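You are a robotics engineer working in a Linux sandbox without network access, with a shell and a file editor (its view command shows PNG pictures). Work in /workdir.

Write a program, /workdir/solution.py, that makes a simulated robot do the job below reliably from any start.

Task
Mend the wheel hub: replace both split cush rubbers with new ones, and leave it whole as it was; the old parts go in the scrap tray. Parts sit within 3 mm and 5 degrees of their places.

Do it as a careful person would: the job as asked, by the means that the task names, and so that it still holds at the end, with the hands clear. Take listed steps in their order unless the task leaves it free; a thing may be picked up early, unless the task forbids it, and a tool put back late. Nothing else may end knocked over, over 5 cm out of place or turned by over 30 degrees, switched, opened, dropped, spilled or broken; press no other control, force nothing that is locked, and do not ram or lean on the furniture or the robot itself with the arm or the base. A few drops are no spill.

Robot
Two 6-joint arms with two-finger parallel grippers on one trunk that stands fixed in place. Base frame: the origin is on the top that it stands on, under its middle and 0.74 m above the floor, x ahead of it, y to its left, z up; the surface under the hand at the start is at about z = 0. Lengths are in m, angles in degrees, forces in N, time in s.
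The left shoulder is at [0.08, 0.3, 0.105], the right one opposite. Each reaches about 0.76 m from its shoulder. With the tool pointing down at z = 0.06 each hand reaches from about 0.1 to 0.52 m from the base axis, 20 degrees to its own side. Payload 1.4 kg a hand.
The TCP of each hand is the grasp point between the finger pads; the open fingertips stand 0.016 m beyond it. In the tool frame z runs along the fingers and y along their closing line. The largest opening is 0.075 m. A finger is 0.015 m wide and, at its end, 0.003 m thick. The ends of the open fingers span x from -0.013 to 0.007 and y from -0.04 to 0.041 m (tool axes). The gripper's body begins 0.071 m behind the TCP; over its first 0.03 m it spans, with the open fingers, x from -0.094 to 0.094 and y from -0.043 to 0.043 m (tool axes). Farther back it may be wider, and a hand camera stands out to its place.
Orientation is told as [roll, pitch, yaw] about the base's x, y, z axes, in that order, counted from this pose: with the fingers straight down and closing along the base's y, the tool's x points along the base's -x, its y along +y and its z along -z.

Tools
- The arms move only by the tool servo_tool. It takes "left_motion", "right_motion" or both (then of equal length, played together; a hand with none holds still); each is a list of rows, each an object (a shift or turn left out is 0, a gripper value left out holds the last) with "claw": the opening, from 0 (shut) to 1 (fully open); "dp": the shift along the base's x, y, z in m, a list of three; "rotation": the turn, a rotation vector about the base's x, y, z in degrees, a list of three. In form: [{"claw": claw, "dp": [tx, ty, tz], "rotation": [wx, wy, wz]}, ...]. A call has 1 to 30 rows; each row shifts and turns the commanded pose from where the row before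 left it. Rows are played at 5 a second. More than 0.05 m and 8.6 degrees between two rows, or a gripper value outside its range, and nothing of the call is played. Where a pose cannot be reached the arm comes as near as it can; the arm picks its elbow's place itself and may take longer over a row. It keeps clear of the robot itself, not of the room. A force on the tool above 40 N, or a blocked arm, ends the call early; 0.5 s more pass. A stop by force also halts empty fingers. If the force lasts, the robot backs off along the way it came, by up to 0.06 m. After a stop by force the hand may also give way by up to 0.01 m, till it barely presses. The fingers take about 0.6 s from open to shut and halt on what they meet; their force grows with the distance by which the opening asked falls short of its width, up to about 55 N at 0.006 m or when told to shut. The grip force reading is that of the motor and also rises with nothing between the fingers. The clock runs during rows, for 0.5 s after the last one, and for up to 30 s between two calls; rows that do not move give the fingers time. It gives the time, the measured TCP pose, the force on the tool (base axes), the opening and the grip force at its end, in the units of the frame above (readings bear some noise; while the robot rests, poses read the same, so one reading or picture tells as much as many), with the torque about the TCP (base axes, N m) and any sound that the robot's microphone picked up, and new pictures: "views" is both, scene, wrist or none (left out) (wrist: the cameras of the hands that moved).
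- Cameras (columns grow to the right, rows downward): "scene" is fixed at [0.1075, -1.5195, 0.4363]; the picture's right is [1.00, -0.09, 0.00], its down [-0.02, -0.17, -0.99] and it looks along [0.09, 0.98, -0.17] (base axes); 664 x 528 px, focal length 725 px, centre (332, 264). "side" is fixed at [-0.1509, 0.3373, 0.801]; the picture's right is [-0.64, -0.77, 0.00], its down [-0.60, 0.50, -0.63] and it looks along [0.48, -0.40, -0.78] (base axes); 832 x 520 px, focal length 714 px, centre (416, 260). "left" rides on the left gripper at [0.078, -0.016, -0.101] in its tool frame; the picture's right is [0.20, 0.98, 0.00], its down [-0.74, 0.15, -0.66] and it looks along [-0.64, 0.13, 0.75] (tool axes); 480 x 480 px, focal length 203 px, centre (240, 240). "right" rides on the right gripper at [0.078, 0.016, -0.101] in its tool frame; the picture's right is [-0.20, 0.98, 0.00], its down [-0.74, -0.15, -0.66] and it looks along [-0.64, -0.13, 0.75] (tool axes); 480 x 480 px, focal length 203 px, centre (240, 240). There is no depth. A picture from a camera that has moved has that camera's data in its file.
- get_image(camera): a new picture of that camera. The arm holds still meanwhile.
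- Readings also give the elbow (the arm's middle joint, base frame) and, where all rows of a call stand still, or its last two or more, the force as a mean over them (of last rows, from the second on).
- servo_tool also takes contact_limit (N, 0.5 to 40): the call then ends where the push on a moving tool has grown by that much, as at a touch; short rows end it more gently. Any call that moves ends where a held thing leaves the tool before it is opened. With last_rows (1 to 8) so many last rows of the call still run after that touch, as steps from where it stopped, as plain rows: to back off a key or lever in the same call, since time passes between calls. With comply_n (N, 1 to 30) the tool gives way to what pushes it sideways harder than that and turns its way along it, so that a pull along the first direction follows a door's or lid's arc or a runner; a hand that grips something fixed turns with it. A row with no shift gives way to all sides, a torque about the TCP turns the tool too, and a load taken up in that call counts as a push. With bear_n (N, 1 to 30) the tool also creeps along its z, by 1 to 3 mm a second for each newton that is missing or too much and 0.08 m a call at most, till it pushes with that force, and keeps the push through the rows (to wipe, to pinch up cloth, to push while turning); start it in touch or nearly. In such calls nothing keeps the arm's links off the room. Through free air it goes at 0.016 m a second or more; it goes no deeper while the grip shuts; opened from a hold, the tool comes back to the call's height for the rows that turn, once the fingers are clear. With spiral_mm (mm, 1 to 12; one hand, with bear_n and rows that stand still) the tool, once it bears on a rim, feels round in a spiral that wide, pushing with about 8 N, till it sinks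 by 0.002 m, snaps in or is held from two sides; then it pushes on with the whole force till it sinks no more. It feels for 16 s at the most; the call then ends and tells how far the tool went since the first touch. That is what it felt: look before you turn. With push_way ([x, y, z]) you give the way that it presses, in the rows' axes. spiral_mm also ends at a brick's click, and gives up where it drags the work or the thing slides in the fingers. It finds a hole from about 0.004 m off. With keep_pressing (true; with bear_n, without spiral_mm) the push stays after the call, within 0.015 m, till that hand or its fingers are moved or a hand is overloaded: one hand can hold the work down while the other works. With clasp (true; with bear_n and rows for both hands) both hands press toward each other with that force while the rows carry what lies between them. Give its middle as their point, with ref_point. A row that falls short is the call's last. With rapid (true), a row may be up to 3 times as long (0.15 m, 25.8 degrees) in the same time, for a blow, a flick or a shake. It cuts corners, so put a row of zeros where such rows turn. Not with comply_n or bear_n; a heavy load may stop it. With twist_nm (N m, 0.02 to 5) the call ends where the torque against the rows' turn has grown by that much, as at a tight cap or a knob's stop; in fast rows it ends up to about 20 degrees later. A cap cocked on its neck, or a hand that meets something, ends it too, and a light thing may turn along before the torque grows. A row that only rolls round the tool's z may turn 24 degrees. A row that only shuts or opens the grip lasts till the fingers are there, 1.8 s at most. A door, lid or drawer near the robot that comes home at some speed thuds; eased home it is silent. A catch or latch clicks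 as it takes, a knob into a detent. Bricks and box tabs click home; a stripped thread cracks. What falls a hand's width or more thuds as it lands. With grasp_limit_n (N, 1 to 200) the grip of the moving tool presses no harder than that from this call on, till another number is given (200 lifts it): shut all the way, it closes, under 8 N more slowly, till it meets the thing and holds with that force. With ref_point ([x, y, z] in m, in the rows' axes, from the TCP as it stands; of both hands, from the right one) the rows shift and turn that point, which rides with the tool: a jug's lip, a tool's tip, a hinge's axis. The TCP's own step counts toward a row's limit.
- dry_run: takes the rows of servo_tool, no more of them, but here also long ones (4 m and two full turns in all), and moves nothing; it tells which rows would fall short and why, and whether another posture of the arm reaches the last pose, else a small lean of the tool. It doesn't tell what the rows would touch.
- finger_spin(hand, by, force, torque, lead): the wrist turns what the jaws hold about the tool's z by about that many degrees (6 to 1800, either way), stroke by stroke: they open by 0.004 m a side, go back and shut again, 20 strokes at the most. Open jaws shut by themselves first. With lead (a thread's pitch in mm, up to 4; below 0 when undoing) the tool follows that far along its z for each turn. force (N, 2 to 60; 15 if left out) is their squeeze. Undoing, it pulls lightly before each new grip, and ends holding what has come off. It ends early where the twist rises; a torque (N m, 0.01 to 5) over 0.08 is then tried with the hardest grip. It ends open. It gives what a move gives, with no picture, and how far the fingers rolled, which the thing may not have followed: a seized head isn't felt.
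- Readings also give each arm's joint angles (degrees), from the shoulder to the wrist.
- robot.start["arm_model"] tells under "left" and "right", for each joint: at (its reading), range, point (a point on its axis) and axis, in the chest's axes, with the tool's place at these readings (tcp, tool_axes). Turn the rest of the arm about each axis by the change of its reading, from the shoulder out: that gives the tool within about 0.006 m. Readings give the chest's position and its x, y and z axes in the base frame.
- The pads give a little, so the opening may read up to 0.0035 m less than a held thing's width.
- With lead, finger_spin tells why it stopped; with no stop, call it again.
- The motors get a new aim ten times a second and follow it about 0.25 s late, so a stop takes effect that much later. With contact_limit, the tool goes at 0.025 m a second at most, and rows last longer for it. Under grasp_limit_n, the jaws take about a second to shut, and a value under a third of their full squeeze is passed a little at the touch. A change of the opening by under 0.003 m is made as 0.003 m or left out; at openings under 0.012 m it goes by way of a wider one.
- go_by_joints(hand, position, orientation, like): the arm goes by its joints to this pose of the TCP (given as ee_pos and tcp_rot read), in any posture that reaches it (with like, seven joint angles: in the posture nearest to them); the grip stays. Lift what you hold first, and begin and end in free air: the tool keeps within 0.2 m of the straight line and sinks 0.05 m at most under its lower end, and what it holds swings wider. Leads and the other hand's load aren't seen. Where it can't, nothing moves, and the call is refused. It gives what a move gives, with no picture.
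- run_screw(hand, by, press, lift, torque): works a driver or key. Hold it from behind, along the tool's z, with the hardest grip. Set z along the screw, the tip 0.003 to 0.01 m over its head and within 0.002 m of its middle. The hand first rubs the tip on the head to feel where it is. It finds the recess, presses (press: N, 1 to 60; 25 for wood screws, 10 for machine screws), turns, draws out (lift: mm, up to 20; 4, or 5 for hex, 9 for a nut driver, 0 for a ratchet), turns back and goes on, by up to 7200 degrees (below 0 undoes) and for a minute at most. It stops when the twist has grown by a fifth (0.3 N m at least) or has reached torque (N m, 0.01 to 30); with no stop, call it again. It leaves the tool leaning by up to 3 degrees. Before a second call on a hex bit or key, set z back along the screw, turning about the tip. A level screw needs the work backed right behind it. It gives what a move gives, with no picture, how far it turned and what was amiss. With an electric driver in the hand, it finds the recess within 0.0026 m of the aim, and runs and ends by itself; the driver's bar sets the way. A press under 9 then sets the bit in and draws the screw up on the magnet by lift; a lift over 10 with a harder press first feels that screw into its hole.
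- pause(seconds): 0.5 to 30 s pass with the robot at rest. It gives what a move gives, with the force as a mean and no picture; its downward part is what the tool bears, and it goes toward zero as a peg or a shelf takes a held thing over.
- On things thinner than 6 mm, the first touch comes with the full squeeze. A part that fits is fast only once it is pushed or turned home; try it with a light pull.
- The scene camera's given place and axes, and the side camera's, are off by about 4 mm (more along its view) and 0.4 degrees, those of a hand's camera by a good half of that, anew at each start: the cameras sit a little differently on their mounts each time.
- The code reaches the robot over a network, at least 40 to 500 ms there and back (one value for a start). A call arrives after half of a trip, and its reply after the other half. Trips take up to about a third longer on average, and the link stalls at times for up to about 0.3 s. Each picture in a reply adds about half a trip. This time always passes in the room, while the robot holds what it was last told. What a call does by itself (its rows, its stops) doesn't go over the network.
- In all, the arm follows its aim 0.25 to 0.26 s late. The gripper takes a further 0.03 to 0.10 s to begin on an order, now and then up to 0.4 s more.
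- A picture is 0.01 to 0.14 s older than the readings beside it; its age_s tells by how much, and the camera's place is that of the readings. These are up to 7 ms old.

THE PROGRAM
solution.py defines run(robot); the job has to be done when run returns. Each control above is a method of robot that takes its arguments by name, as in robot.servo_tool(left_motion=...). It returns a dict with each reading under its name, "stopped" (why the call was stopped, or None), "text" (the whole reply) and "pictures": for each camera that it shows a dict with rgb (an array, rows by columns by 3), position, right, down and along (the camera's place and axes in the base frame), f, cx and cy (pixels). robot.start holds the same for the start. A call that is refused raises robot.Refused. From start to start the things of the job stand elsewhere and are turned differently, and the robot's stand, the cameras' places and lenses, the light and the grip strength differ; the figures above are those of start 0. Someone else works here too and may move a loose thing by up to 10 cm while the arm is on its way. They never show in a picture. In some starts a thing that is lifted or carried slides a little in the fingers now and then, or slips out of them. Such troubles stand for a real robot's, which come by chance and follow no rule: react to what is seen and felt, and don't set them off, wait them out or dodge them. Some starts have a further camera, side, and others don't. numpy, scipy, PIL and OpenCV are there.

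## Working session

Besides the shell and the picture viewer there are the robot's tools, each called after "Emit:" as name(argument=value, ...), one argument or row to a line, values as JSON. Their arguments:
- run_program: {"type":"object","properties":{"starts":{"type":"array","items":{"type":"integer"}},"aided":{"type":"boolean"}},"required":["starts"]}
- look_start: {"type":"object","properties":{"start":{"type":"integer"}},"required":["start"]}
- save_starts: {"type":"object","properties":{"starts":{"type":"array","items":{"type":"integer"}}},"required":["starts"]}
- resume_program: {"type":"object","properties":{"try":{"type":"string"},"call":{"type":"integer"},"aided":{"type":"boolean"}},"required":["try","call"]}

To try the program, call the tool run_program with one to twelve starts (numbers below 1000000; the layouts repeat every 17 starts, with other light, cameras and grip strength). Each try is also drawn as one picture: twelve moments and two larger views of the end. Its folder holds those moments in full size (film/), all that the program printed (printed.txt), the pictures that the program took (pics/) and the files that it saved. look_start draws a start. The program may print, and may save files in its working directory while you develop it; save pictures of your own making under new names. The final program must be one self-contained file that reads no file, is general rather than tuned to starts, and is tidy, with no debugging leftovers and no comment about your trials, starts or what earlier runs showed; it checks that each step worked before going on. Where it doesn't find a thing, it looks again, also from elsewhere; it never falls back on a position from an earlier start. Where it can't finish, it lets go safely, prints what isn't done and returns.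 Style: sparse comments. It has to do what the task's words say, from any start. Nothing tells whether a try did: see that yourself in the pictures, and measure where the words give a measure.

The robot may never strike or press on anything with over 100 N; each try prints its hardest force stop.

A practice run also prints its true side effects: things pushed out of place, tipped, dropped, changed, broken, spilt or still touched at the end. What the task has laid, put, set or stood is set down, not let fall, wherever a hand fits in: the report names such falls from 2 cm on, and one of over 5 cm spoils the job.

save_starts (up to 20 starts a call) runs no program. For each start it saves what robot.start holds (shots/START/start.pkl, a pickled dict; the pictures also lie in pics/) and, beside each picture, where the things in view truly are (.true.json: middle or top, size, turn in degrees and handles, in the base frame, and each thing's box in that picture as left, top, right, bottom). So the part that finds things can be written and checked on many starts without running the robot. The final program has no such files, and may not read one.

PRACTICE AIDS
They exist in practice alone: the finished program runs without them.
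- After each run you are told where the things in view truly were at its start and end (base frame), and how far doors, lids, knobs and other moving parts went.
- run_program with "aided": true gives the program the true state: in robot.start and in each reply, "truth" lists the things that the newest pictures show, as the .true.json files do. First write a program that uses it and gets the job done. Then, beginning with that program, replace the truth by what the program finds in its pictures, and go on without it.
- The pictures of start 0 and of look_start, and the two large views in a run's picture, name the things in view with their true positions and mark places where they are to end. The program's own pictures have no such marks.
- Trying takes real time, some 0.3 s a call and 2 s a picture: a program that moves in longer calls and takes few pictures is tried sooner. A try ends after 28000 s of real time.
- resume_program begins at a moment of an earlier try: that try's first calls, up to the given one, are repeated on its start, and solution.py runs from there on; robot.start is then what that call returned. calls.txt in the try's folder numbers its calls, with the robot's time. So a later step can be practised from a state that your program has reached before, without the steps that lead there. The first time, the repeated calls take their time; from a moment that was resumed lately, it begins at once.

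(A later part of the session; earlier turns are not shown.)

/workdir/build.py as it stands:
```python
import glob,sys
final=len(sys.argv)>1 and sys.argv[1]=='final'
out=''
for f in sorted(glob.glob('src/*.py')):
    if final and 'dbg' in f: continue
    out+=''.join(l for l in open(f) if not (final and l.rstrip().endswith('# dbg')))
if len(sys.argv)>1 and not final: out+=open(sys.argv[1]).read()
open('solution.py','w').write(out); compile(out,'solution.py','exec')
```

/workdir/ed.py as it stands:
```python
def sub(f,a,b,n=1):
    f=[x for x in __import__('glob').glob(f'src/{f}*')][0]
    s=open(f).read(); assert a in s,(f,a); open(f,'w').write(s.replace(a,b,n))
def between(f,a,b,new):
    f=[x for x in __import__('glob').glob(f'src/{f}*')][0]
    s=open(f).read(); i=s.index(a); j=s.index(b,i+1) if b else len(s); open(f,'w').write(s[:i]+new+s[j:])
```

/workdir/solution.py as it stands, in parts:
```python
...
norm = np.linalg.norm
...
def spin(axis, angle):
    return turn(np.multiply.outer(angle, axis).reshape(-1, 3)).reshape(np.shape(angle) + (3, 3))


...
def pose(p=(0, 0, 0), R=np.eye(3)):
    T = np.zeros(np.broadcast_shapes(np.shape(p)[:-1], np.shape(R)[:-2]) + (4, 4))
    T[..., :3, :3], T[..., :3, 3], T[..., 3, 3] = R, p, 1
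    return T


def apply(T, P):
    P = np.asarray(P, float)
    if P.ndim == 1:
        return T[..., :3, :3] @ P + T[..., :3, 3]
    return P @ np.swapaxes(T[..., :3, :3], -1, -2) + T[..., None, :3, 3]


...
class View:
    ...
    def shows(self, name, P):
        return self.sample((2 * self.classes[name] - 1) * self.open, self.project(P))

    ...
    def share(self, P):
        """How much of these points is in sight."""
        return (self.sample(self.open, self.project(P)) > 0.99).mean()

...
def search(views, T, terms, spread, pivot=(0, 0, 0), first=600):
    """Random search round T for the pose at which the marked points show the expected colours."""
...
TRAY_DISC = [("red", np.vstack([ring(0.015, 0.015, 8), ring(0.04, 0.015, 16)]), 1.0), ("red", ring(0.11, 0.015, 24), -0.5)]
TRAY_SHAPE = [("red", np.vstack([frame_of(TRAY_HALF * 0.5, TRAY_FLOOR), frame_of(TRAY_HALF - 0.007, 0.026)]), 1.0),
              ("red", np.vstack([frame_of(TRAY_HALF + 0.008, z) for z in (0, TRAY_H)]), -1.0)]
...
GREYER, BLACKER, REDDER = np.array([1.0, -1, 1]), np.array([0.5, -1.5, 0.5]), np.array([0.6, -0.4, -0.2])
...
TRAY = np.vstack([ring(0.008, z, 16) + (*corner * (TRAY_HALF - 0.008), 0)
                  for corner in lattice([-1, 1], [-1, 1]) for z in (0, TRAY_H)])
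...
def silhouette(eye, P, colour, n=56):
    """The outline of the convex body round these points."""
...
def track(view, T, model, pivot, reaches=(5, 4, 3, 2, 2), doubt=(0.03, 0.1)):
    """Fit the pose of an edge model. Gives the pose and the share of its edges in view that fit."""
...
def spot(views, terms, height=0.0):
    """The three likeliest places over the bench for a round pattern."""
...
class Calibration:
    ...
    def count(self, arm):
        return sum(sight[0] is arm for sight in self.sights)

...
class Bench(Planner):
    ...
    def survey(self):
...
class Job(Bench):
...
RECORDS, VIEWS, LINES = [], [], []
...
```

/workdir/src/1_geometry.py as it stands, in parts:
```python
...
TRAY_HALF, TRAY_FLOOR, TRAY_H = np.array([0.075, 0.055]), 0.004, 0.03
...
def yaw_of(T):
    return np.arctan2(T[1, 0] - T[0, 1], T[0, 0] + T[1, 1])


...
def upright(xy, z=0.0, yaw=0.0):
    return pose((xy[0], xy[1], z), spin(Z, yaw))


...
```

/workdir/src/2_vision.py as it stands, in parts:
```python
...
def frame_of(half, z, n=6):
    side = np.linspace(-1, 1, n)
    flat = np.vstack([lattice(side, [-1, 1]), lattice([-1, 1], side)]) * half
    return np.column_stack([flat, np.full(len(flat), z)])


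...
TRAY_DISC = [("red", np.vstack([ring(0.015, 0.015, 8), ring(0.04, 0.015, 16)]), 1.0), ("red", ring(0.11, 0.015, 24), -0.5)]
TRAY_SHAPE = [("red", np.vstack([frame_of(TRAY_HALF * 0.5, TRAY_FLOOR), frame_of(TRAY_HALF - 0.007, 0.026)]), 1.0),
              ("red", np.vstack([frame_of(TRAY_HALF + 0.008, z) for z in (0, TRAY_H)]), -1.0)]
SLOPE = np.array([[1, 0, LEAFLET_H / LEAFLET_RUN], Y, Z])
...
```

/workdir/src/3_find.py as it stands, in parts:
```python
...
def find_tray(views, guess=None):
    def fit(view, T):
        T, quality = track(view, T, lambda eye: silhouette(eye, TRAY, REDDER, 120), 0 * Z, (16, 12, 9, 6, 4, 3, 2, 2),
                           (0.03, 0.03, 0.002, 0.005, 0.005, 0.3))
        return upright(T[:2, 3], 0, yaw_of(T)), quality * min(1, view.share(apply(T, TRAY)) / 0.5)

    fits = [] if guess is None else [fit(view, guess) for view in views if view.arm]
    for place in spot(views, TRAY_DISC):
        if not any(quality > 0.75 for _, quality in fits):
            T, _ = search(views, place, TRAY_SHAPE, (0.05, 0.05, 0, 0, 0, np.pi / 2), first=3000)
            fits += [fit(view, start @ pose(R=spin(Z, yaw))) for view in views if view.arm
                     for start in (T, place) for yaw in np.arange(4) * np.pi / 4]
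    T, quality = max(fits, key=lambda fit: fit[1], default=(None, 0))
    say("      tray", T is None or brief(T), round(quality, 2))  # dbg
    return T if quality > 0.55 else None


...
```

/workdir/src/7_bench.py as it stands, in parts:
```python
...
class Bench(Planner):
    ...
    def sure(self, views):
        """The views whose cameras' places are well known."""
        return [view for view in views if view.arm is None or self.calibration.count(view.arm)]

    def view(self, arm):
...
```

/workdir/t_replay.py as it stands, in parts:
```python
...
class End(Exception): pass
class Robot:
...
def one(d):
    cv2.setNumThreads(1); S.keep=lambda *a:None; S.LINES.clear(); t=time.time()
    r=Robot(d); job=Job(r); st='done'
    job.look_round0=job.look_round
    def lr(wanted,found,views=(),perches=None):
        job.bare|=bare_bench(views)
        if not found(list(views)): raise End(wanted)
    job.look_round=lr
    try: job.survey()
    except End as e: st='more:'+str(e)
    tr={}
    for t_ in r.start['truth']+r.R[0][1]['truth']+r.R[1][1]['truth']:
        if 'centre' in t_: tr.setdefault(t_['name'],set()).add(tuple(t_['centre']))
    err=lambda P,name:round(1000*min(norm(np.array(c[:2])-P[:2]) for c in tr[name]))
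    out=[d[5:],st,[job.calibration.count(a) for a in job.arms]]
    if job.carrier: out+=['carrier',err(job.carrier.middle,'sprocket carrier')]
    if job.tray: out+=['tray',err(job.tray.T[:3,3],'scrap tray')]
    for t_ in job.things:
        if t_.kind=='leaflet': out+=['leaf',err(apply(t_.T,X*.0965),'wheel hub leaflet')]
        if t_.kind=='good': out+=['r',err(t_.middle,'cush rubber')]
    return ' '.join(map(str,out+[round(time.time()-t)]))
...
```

```bash
cd /workdir; cat > t_tray2.py <<'E'
import sys,glob,os,pickle,multiprocessing as mp
import t_replay as R
import solution as S
from solution import *
def one(d):
    cv2.setNumThreads(1); S.keep=lambda *a:None; S.LINES.clear()
    r=R.Robot(d); job=Job(r); got={}
    def st(views):
        got['v']=views; raise R.End('x')
    job.spot_tray=st
    def lr(wanted,found,views=(),perches=None): raise R.End(wanted)
    job.look_round=lr
    try: job.survey()
    except R.End as e: pass
    if 'v' not in got: return d+' none'
    tr=[t for t in r.start['truth']+r.R[0][1]['truth']+r.R[1][1]['truth'] if t['name']=='scrap tray' and 'centre' in t]
    c=np.array(tr[0]['centre'])
    views=got['v']; out=f"{d[5:]} tray {c[:2]} cal {[job.calibration.count(a) for a in job.arms]}"
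    for view in views:
        if not view.arm: continue
        fits=[]
        for place in spot(views, TRAY_DISC):
            T,_=search(views, place, TRAY_SHAPE, (0.05, 0.05, 0, 0, 0, np.pi / 2), first=3000)
            for start in (T,place):
                for yaw in np.arange(4)*np.pi/4:
                    F,q=track(view, start@pose(R=spin(Z,yaw)), lambda eye: silhouette(eye, TRAY, REDDER, 120), 0 * Z, (16, 12, 9, 6, 4, 3, 2, 2),(0.03, 0.03, 0.002, 0.005, 0.005, 0.3))
                    sh=view.share(apply(F,TRAY))
                    fits.append((q*min(1,sh/.5),sh,F))
        q,sh,F=max(fits,key=lambda f:f[0])
        col=[round(float(view.shows(n,apply(F,P)).mean()),2) for n,P,w in TRAY_SHAPE]
        out+=f" | {view.arm.name[0]} q {q:.2f} sh {sh:.2f} d {norm(F[:3,3]-view.eye):.2f} col {col} err {1000*norm(F[:2,3]-c[:2]):.0f}"
    return out
if __name__=='__main__':
    ds={}
    for d in sorted(glob.glob('runs/0[1-9][0-9]_start*')):
        if int(d[5:8])>=20 and os.path.exists(d+'/log.pkl'): ds[int(d.split('start')[1].split('_')[0])]=d
    with mp.Pool(2) as p:
        for l in p.imap(one,[ds[k] for k in sorted(ds)]): print(l,flush=True)
E
OMP_NUM_THREADS=1 timeout 560 python3 t_tray2.py | sed 's/_start/_/' > v/tray.txt; cat v/tray.txt | sed 's/tray //; s/  */ /g' | cut -c1-150
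```

```text
020_17 [0.353 0.178] cal [1, 1] | l q 0.70 sh 1.00 d 0.36 col [1.0, -0.52] err 4 | r q 0.50 sh 0.85 d 0.53 col [-0.13, -0.62] err 1
020_21 [0.36 0.17] cal [1, 1] | l q 0.81 sh 1.00 d 0.37 col [1.0, -0.51] err 6 | r q 0.54 sh 0.74 d 0.53 col [0.25, -0.54] err 3
020_22 [0.36 0.17] cal [1, 1] | l q 0.90 sh 1.00 d 0.37 col [1.0, -0.54] err 5 | r q 0.65 sh 1.00 d 0.53 col [0.3, -0.61] err 3
021_23 [0.239 0.27 ] cal [1, 1] | l q 0.94 sh 0.50 d 0.31 col [0.58, -0.23] err 11 | r q 0.56 sh 1.00 d 0.57 col [0.7, -0.54] err 8
021_24 [0.36 0.17] cal [1, 1] | l q 0.85 sh 1.00 d 0.37 col [1.0, -0.54] err 5 | r q 0.51 sh 0.94 d 0.52 col [0.29, -0.53] err 7
020_25 [0.21 0.519] cal [1, 1] | l q 0.38 sh 0.50 d 0.80 col [-0.12, -0.36] err 1039 | r q 0.46 sh 0.50 d 0.77 col [0.18, -0.37] err 22
020_26 [0.31 0.22] cal [1, 1] | l q 0.77 sh 1.00 d 0.34 col [1.0, -0.35] err 7 | r q 0.53 sh 1.00 d 0.55 col [0.23, -0.67] err 1
020_27 [0.204 0.481] cal [1, 0] | l q 0.55 sh 0.73 d 0.84 col [-0.12, -0.53] err 1047 | r q 0.68 sh 0.75 d 0.82 col [0.04, -0.28] err 71
020_28 [0.245 0.25 ] cal [1, 1] | l q 1.00 sh 0.58 d 0.30 col [0.65, -0.15] err 5 | r q 0.94 sh 1.00 d 0.57 col [0.97, -0.18] err 19
020_31 [0.257 0.143] cal [1, 1] | l q 0.97 sh 1.00 d 0.31 col [1.0, -0.42] err 5 | r q 0.53 sh 1.00 d 0.48 col [0.07, -0.62] err 4
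021_32 [0.36 0.27] cal [1, 0] | l q 0.87 sh 1.00 d 0.36 col [1.0, -0.5] err 6 | r q 0.56 sh 0.64 d 0.68 col [0.18, -0.45] err 75
021_33 [0.348 0.112] cal [1, 1] | l q 1.00 sh 1.00 d 0.37 col [1.0, -0.27] err 8 | r q 0.49 sh 0.82 d 0.49 col [-0.31, -0.56] err 6
021_34 [0.353 0.178] cal [1, 1] | l q 0.68 sh 1.00 d 0.36 col [1.0, -0.53] err 3 | r q 0.46 sh 0.84 d 0.53 col [-0.21, -0.64] err 3
021_35 [0.251 0.291] cal [1, 1] | l q 0.65 sh 0.50 d 0.31 col [0.48, -0.17] err 5 | r q 0.90 sh 1.00 d 0.60 col [0.96, -0.46] err 4
021_36 [0.351 0.139] cal [1, 1] | l q 1.00 sh 1.00 d 0.37 col [1.0, -0.42] err 9 | r q 0.47 sh 0.69 d 0.53 col [0.19, -0.37] err 31
021_37 [0.36 0.22] cal [1, 1] | l q 0.68 sh 1.00 d 0.36 col [1.0, -0.46] err 3 | r q 0.46 sh 0.83 d 0.57 col [0.2, -0.55] err 3
021_38 [0.36 0.17] cal [1, 1] | l q 0.69 sh 1.00 d 0.36 col [1.0, -0.52] err 4 | r q 0.47 sh 0.84 d 0.53 col [0.25, -0.59] err 6
021_39 [0.36 0.17] cal [1, 1] | l q 0.82 sh 1.00 d 0.37 col [1.0, -0.54] err 5 | r q 0.50 sh 0.94 d 0.53 col [0.41, -0.62] err 3
021_40 [0.239 0.27 ] cal [1, 1] | l q 0.94 sh 0.50 d 0.31 col [0.58, -0.21] err 8 | r q 0.54 sh 1.00 d 0.57 col [0.16, -0.55] err 5
021_41 [0.36 0.17] cal [1, 1] | l q 0.76 sh 1.00 d 0.36 col [1.0, -0.54] err 6 | r q 0.47 sh 0.67 d 0.55 col [0.63, -0.46] err 28
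024_42 [0.21 0.519] cal [1, 0] | l q 0.33 sh 0.50 d 0.80 col [-0.13, -0.38] err 1033 | r q 0.44 sh 0.50 d 0.74 col [0.14, -0.41] err 65
022_43 [0.31 0.22] cal [1, 1] | l q 0.83 sh 1.00 d 0.34 col [0.94, -0.34] err 6 | r q 0.54 sh 1.00 d 0.55 col [0.25, -0.62] err 4
022_44 [0.204 0.481] cal [1, 0] | l q 0.28 sh 0.64 d 0.84 col [-0.22, -0.49] err 1055 | r q 0.68 sh 0.75 d 0.83 col [0.35, -0.15] err 83
022_45 [0.245 0.25 ] cal [1, 1] | l q 1.00 sh 0.61 d 0.30 col [0.7, -0.15] err 7 | r q 0.94 sh 1.00 d 0.57 col [0.73, -0.17] err 17
024_46 [0.311 0.22 ] cal [1, 1] | l q 0.99 sh 0.81 d 0.33 col [0.96, -0.33] err 3 | r q 1.00 sh 1.00 d 0.56 col [1.0, -0.26] err 11
022_47 [0.36 0.17] cal [1, 1] | l q 0.70 sh 1.00 d 0.36 col [1.0, -0.53] err 2 | r q 0.58 sh 0.60 d 0.53 col [0.29, -0.5] err 4
024_48 [0.257 0.143] cal [1, 1] | l q 0.98 sh 1.00 d 0.32 col [1.0, -0.42] err 5 | r q 0.57 sh 1.00 d 0.47 col [0.11, -0.62] err 4
022_49 [0.36 0.27] cal [1, 0] | l q 0.76 sh 1.00 d 0.36 col [0.99, -0.51] err 6 | r q 0.51 sh 0.70 d 0.67 col [0.23, -0.49] err 67
024_50 [0.348 0.112] cal [1, 1] | l q 1.00 sh 1.00 d 0.37 col [1.0, -0.27] err 8 | r q 0.50 sh 0.75 d 0.49 col [-0.19, -0.54] err 5
024_51 [0.353 0.178] cal [1, 1] | l q 0.83 sh 1.00 d 0.37 col [1.0, -0.51] err 5 | r q 0.55 sh 0.88 d 0.53 col [-0.18, -0.62] err 5
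025_52 [0.251 0.291] cal [1, 1] | l q 0.91 sh 0.50 d 0.33 col [0.5, -0.07] err 15 | r q 0.88 sh 1.00 d 0.60 col [0.97, -0.47] err 4
024_53 [0.351 0.139] cal [1, 1] | l q 1.00 sh 1.00 d 0.37 col [1.0, -0.42] err 8 | r q 0.47 sh 0.68 d 0.53 col [0.16, -0.37] err 31
024_54 [0.36 0.22] cal [1, 1] | l q 0.66 sh 1.00 d 0.36 col [1.0, -0.53] err 3 | r q 0.51 sh 0.50 d 0.61 col [0.32, -0.24] err 50
025_55 [0.36 0.17] cal [1, 1] | l q 0.81 sh 1.00 d 0.36 col [0.99, -0.5] err 5 | r q 0.49 sh 0.81 d 0.53 col [0.21, -0.53] err 4
025_56 [0.36 0.17] cal [1, 1] | l q 0.91 sh 1.00 d 0.38 col [1.0, -0.54] err 5 | r q 0.58 sh 1.00 d 0.54 col [0.46, -0.56] err 3
025_57 [0.239 0.27 ] cal [1, 1] | l q 0.94 sh 0.50 d 0.31 col [0.58, -0.21] err 11 | r q 0.56 sh 1.00 d 0.57 col [0.67, -0.54] err 8
025_58 [0.36 0.17] cal [1, 1] | l q 0.85 sh 1.00 d 0.37 col [1.0, -0.52] err 5 | r q 0.54 sh 0.61 d 0.55 col [0.66, -0.43] err 27
025_59 [0.21 0.519] cal [1, 0] | l q 0.56 sh 0.50 d 0.82 col [-0.15, -0.44] err 1054 | r q 0.51 sh 0.50 d 0.81 col [0.2, -0.42] err 24
025_60 [0.31 0.22] cal [1, 1] | l q 0.72 sh 1.00 d 0.34 col [0.99, -0.36] err 7 | r q 0.52 sh 1.00 d 0.55 col [0.18, -0.69] err 4
025_61 [0.204 0.481] cal [1, 1] | l q 0.34 sh 0.62 d 0.83 col [-0.22, -0.5] err 1042 | r q 0.78 sh 0.75 d 0.77 col [0.56, -0.11] err 3
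026_62 [0.245 0.25 ] cal [1, 1] | l q 1.00 sh 0.55 d 0.30 col [0.62, -0.15] err 7 | r q 0.88 sh 1.00 d 0.57 col [0.41, -0.21] err 18
025_63 [0.311 0.22 ] cal [1, 1] | l q 1.00 sh 0.88 d 0.33 col [1.0, -0.34] err 3 | r q 0.98 sh 1.00 d 0.55 col [0.99, -0.25] err 11
026_64 [0.36 0.17] cal [1, 1] | l q 0.69 sh 1.00 d 0.36 col [1.0, -0.53] err 3 | r q 0.55 sh 0.68 d 0.53 col [0.28, -0.47] err 9
026_65 [0.257 0.143] cal [1, 1] | l q 0.98 sh 1.00 d 0.32 col [1.0, -0.42] err 5 | r q 0.56 sh 1.00 d 0.47 col [0.12, -0.63] err 4
026_66 [0.36 0.27] cal [1, 1] | l q 0.79 sh 1.00 d 0.36 col [1.0, -0.5] err 7 | r q 0.49 sh 0.90 d 0.61 col [-0.0, -0.6] err 4
026_67 [0.348 0.112] cal [1, 1] | l q 1.00 sh 1.00 d 0.38 col [1.0, -0.24] err 8 | r q 0.47 sh 0.75 d 0.48 col [-0.29, -0.6] err 5
026_68 [0.353 0.178] cal [1, 1] | l q 0.68 sh 1.00 d 0.36 col [1.0, -0.52] err 3 | r q 0.47 sh 0.93 d 0.53 col [-0.26, -0.65] err 3
027_69 [0.251 0.291] cal [1, 1] | l q 0.82 sh 0.50 d 0.32 col [0.48, -0.12] err 12 | r q 0.88 sh 1.00 d 0.60 col [0.99, -0.48] err 3
027_70 [0.351 0.139] cal [1, 1] | l q 1.00 sh 1.00 d 0.37 col [1.0, -0.42] err 8 | r q 0.47 sh 0.70 d 0.53 col [0.2, -0.34] err 31
027_71 [0.36 0.22] cal [1, 1] | l q 0.77 sh 1.00 d 0.36 col [1.0, -0.44] err 4 | r q 0.52 sh 0.83 d 0.57 col [0.23, -0.49] err 1
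027_72 [0.36 0.17] cal [1, 1] | l q 0.79 sh 1.00 d 0.36 col [1.0, -0.52] err 4 | r q 0.46 sh 0.77 d 0.53 col [0.21, -0.6] err 3
027_73 [0.36 0.17] cal [1, 1] | l q 0.91 sh 1.00 d 0.38 col [1.0, -0.54] err 6 | r q 0.52 sh 0.98 d 0.53 col [0.42, -0.54] err 5
027_74 [0.239 0.27 ] cal [1, 1] | l q 0.96 sh 0.50 d 0.31 col [0.58, -0.21] err 11 | r q 0.97 sh 1.00 d 0.58 col [0.51, -0.48] err 6
029_75 [0.36 0.17] cal [1, 1] | l q 0.75 sh 1.00 d 0.36 col [1.0, -0.53] err 1 | r q 0.61 sh 0.62 d 0.55 col [0.67, -0.44] err 25multiprocessing.pool.RemoteTraceback: 
"""
Traceback (most recent call last):
  File "/workdir/t_tray2.py", line 17, in one
    c=np.array(tr[0]['centre'])
               ~~^^^
IndexError: list index out of range
"""

The above exception was the direct cause of the following exception:

Traceback (most recent call last):
  File "/workdir/t_tray2.py", line 38, in <module>
    for l in p.imap(one,[ds[k] for k in sorted(ds)]): print(l,flush=True)
             ~~~~~~^^^^^^^^^^^^^^^^^^^^^^^^^^^^^^^^^
IndexError: list index out of range
```

```bash
cd /workdir; python3 - <<'E'
from ed import *
sub('3','''        return upright(T[:2, 3], 0, yaw_of(T)), quality * min(1, view.share(apply(T, TRAY)) / 0.5)
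''','''        plain = norm(T[:3, 3] - view.eye) < 0.45 and view.shows("red", apply(T, TRAY_INSIDE)).mean() > 0.15
        return upright(T[:2, 3], 0, yaw_of(T)), plain * quality * min(1, view.share(apply(T, TRAY)) / 0.5)
''')
sub('3','''for view in views if view.arm
                     for start in (T, place) for yaw in np.arange(4) * np.pi / 4]''','''for start in (T, place) for yaw in np.arange(4) * np.pi / 4
                     for view in views if view.arm and norm(start[:3, 3] - view.eye) < 0.5]''')
sub('2','''TRAY_SHAPE = [("red", np.vstack([frame_of(TRAY_HALF * 0.5, TRAY_FLOOR), frame_of(TRAY_HALF - 0.007, 0.026)]), 1.0),
              ("red", np.vstack([frame_of(TRAY_HALF + 0.008, z) for z in (0, TRAY_H)]), -1.0)]''','''TRAY_INSIDE = np.vstack([frame_of(TRAY_HALF * 0.5, TRAY_FLOOR), frame_of(TRAY_HALF - 0.007, 0.026)])
TRAY_SHAPE = [("red", TRAY_INSIDE, 1.0), ("red", np.vstack([frame_of(TRAY_HALF + 0.008, z) for z in (0, TRAY_H)]), -1.0)]''')
E
python3 build.py; sed -i "s/err=lambda P,name:round(1000\*min(norm(np.array(c\[:2\])-P\[:2\]) for c in tr\[name\]))/err=lambda P,name:round(1000*min(norm(np.array(c[:2])-P[:2]) for c in tr.get(name,[(9,9)])))/" t_replay.py; OMP_NUM_THREADS=1 timeout 560 python3 t_replay.py 20 | sed 's/_start/_/; s/carrier/c/; s/tray /t /; s/leaf /l /' | awk '{printf "%s;  ", $0; if (NR%2==0) print ""}'
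```

```text
020_17 done [1, 1] c 2 t 4 l 2 r 2 r 1 2;  020_21 done [1, 1] c 5 t 6 l 7 r 4 r 4 1;  
020_22 more:pair of new rubbers [1, 1] c 2 t 5 l 12 r 4 1;  021_23 done [1, 1] c 5 t 11 l 4 r 5 r 3 1;  
021_24 done [1, 1] c 3 t 5 l 3 r 4 r 1 1;  020_25 more:t [1, 1] c 5 l 10 2;  
020_26 done [1, 1] c 3 t 7 l 3 r 3 r 8 1;  020_27 more:t [1, 0] c 5 l 6 3;  
020_28 done [1, 1] c 5 t 5 l 6 r 5 r 3 1;  020_31 done [1, 1] c 4 t 5 l 2 r 1 r 9 2;  
021_32 done [1, 0] c 4 t 6 l 7 r 2 r 5 3;  021_33 done [1, 1] c 3 t 8 l 4 r 2 r 1 2;  
021_34 done [1, 1] c 1 t 3 l 3 r 2 r 3 2;  021_35 done [1, 1] c 4 t 5 l 7 r 4 r 5 2;  
021_36 done [1, 1] c 2 t 9 l 7 r 4 r 1 1;  021_37 done [1, 1] c 2 t 3 l 2 r 4 r 6 2;  
021_38 done [1, 1] c 5 t 4 l 9 r 2 r 2 2;  021_39 done [1, 1] c 2 t 5 l 9 r 4 r 0 1;  
021_40 done [1, 1] c 1 t 8 l 9 r 4 r 3 1;  021_41 done [1, 1] c 3 t 6 l 6 r 4 r 3 1;  
024_42 more:t [1, 0] c 3 l 14 3;  022_43 more:pair of new rubbers [1, 1] c 3 t 6 l 4 r 3 2;  
022_44 more:t [1, 0] c 3 l 22 3;  022_45 done [1, 1] c 5 t 7 l 6 r 1 r 7 2;  
024_46 more:pair of new rubbers [1, 1] c 3 t 3 l 4 r 7 1;  022_47 done [1, 1] c 4 t 2 l 3 r 3 r 3 2;  
024_48 more:pair of new rubbers [1, 1] c 3 t 5 l 2 r 3 2;  022_49 done [1, 0] c 3 t 6 l 7 r 2 r 35 3;  
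024_50 done [1, 1] c 2 t 8 l 0 r 7 r 4 2;  024_51 done [1, 1] c 3 t 5 l 3 r 2 r 4 2;  
025_52 done [1, 1] c 4 t 14 l 3 r 0 r 2 2;  024_53 done [1, 1] c 3 t 8 l 3 r 4 r 1 2;  
024_54 done [1, 1] c 3 t 3 l 3 r 1 r 3 2;  025_55 done [1, 1] c 4 t 5 l 7 r 2 r 7 2;  
025_56 done [1, 1] c 1 t 5 l 13 r 2 r 4 1;  025_57 done [1, 1] c 4 t 11 l 3 r 4 r 6 2;  
025_58 done [1, 1] c 3 t 5 l 5 r 1 r 1 1;  025_59 more:t [1, 0] c 3 l 13 4;  
025_60 more:pair of new rubbers [1, 1] c 4 t 7 l 7 r 4 2;  025_61 more:t [1, 1] c 7 l 46 2;  
026_62 done [1, 1] c 5 t 7 l 6 r 5 r 4 2;  025_63 done [1, 1] c 4 t 3 l 6 r 4 r 10 2;  
026_64 done [1, 1] c 5 t 3 l 3 r 4 r 1 2;  026_65 more:pair of new rubbers [1, 1] c 4 t 5 l 3 r 5 2;  
026_66 done [1, 1] c 4 t 7 l 6 r 2 r 6 2;  026_67 done [1, 1] c 2 t 8 l 3 r 1 r 2 2;  
026_68 done [1, 1] c 4 t 3 l 3 r 2 r 1 2;  027_69 done [1, 1] c 4 t 12 l 4 r 4 r 2 2;  
027_70 done [1, 1] c 1 t 8 l 3 r 4 r 25 2;  027_71 done [1, 1] c 2 t 4 l 6 r 1 r 7 2;  
027_72 done [1, 1] c 3 t 4 l 5 r 2 r 2 1;  027_73 done [1, 1] c 3 t 6 l 14 r 4 r 4 2;  
027_74 done [1, 1] c 3 t 11 l 6 r 1 r 4 1;  029_75 done [1, 1] c 1 t 1 l 10 r 3 r 6 2;  
029_76 more:t [1, 1] c 3 l 9 2;  028_77 more:pair of new rubbers [1, 1] c 3 t 5 l 4 r 1 2;  
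028_78 more:t [1, 1] c 12 l 20 3;  029_79 done [1, 1] c 4 t 6 l 3 r 1 r 3 1;  
028_80 more:pair of new rubbers [1, 1] c 4 t 3 l 3 r 4 1;  028_81 done [1, 1] c 4 t 2 l 2 r 4 r 1 2;  
029_82 done [1, 1] c 3 t 3 l 3 r 1 r 8 2;  028_83 done [1, 0] c 3 t 6 l 6 r 5 r 4 3;  
028_84 done [1, 1] c 3 t 8 l 1 r 3 r 4 2;  029_85 done [1, 1] c 3 t 4 l 2 r 2 r 3 2;  
029_86 done [1, 1] c 5 t 16 l 5 r 4 r 5 2;  
```

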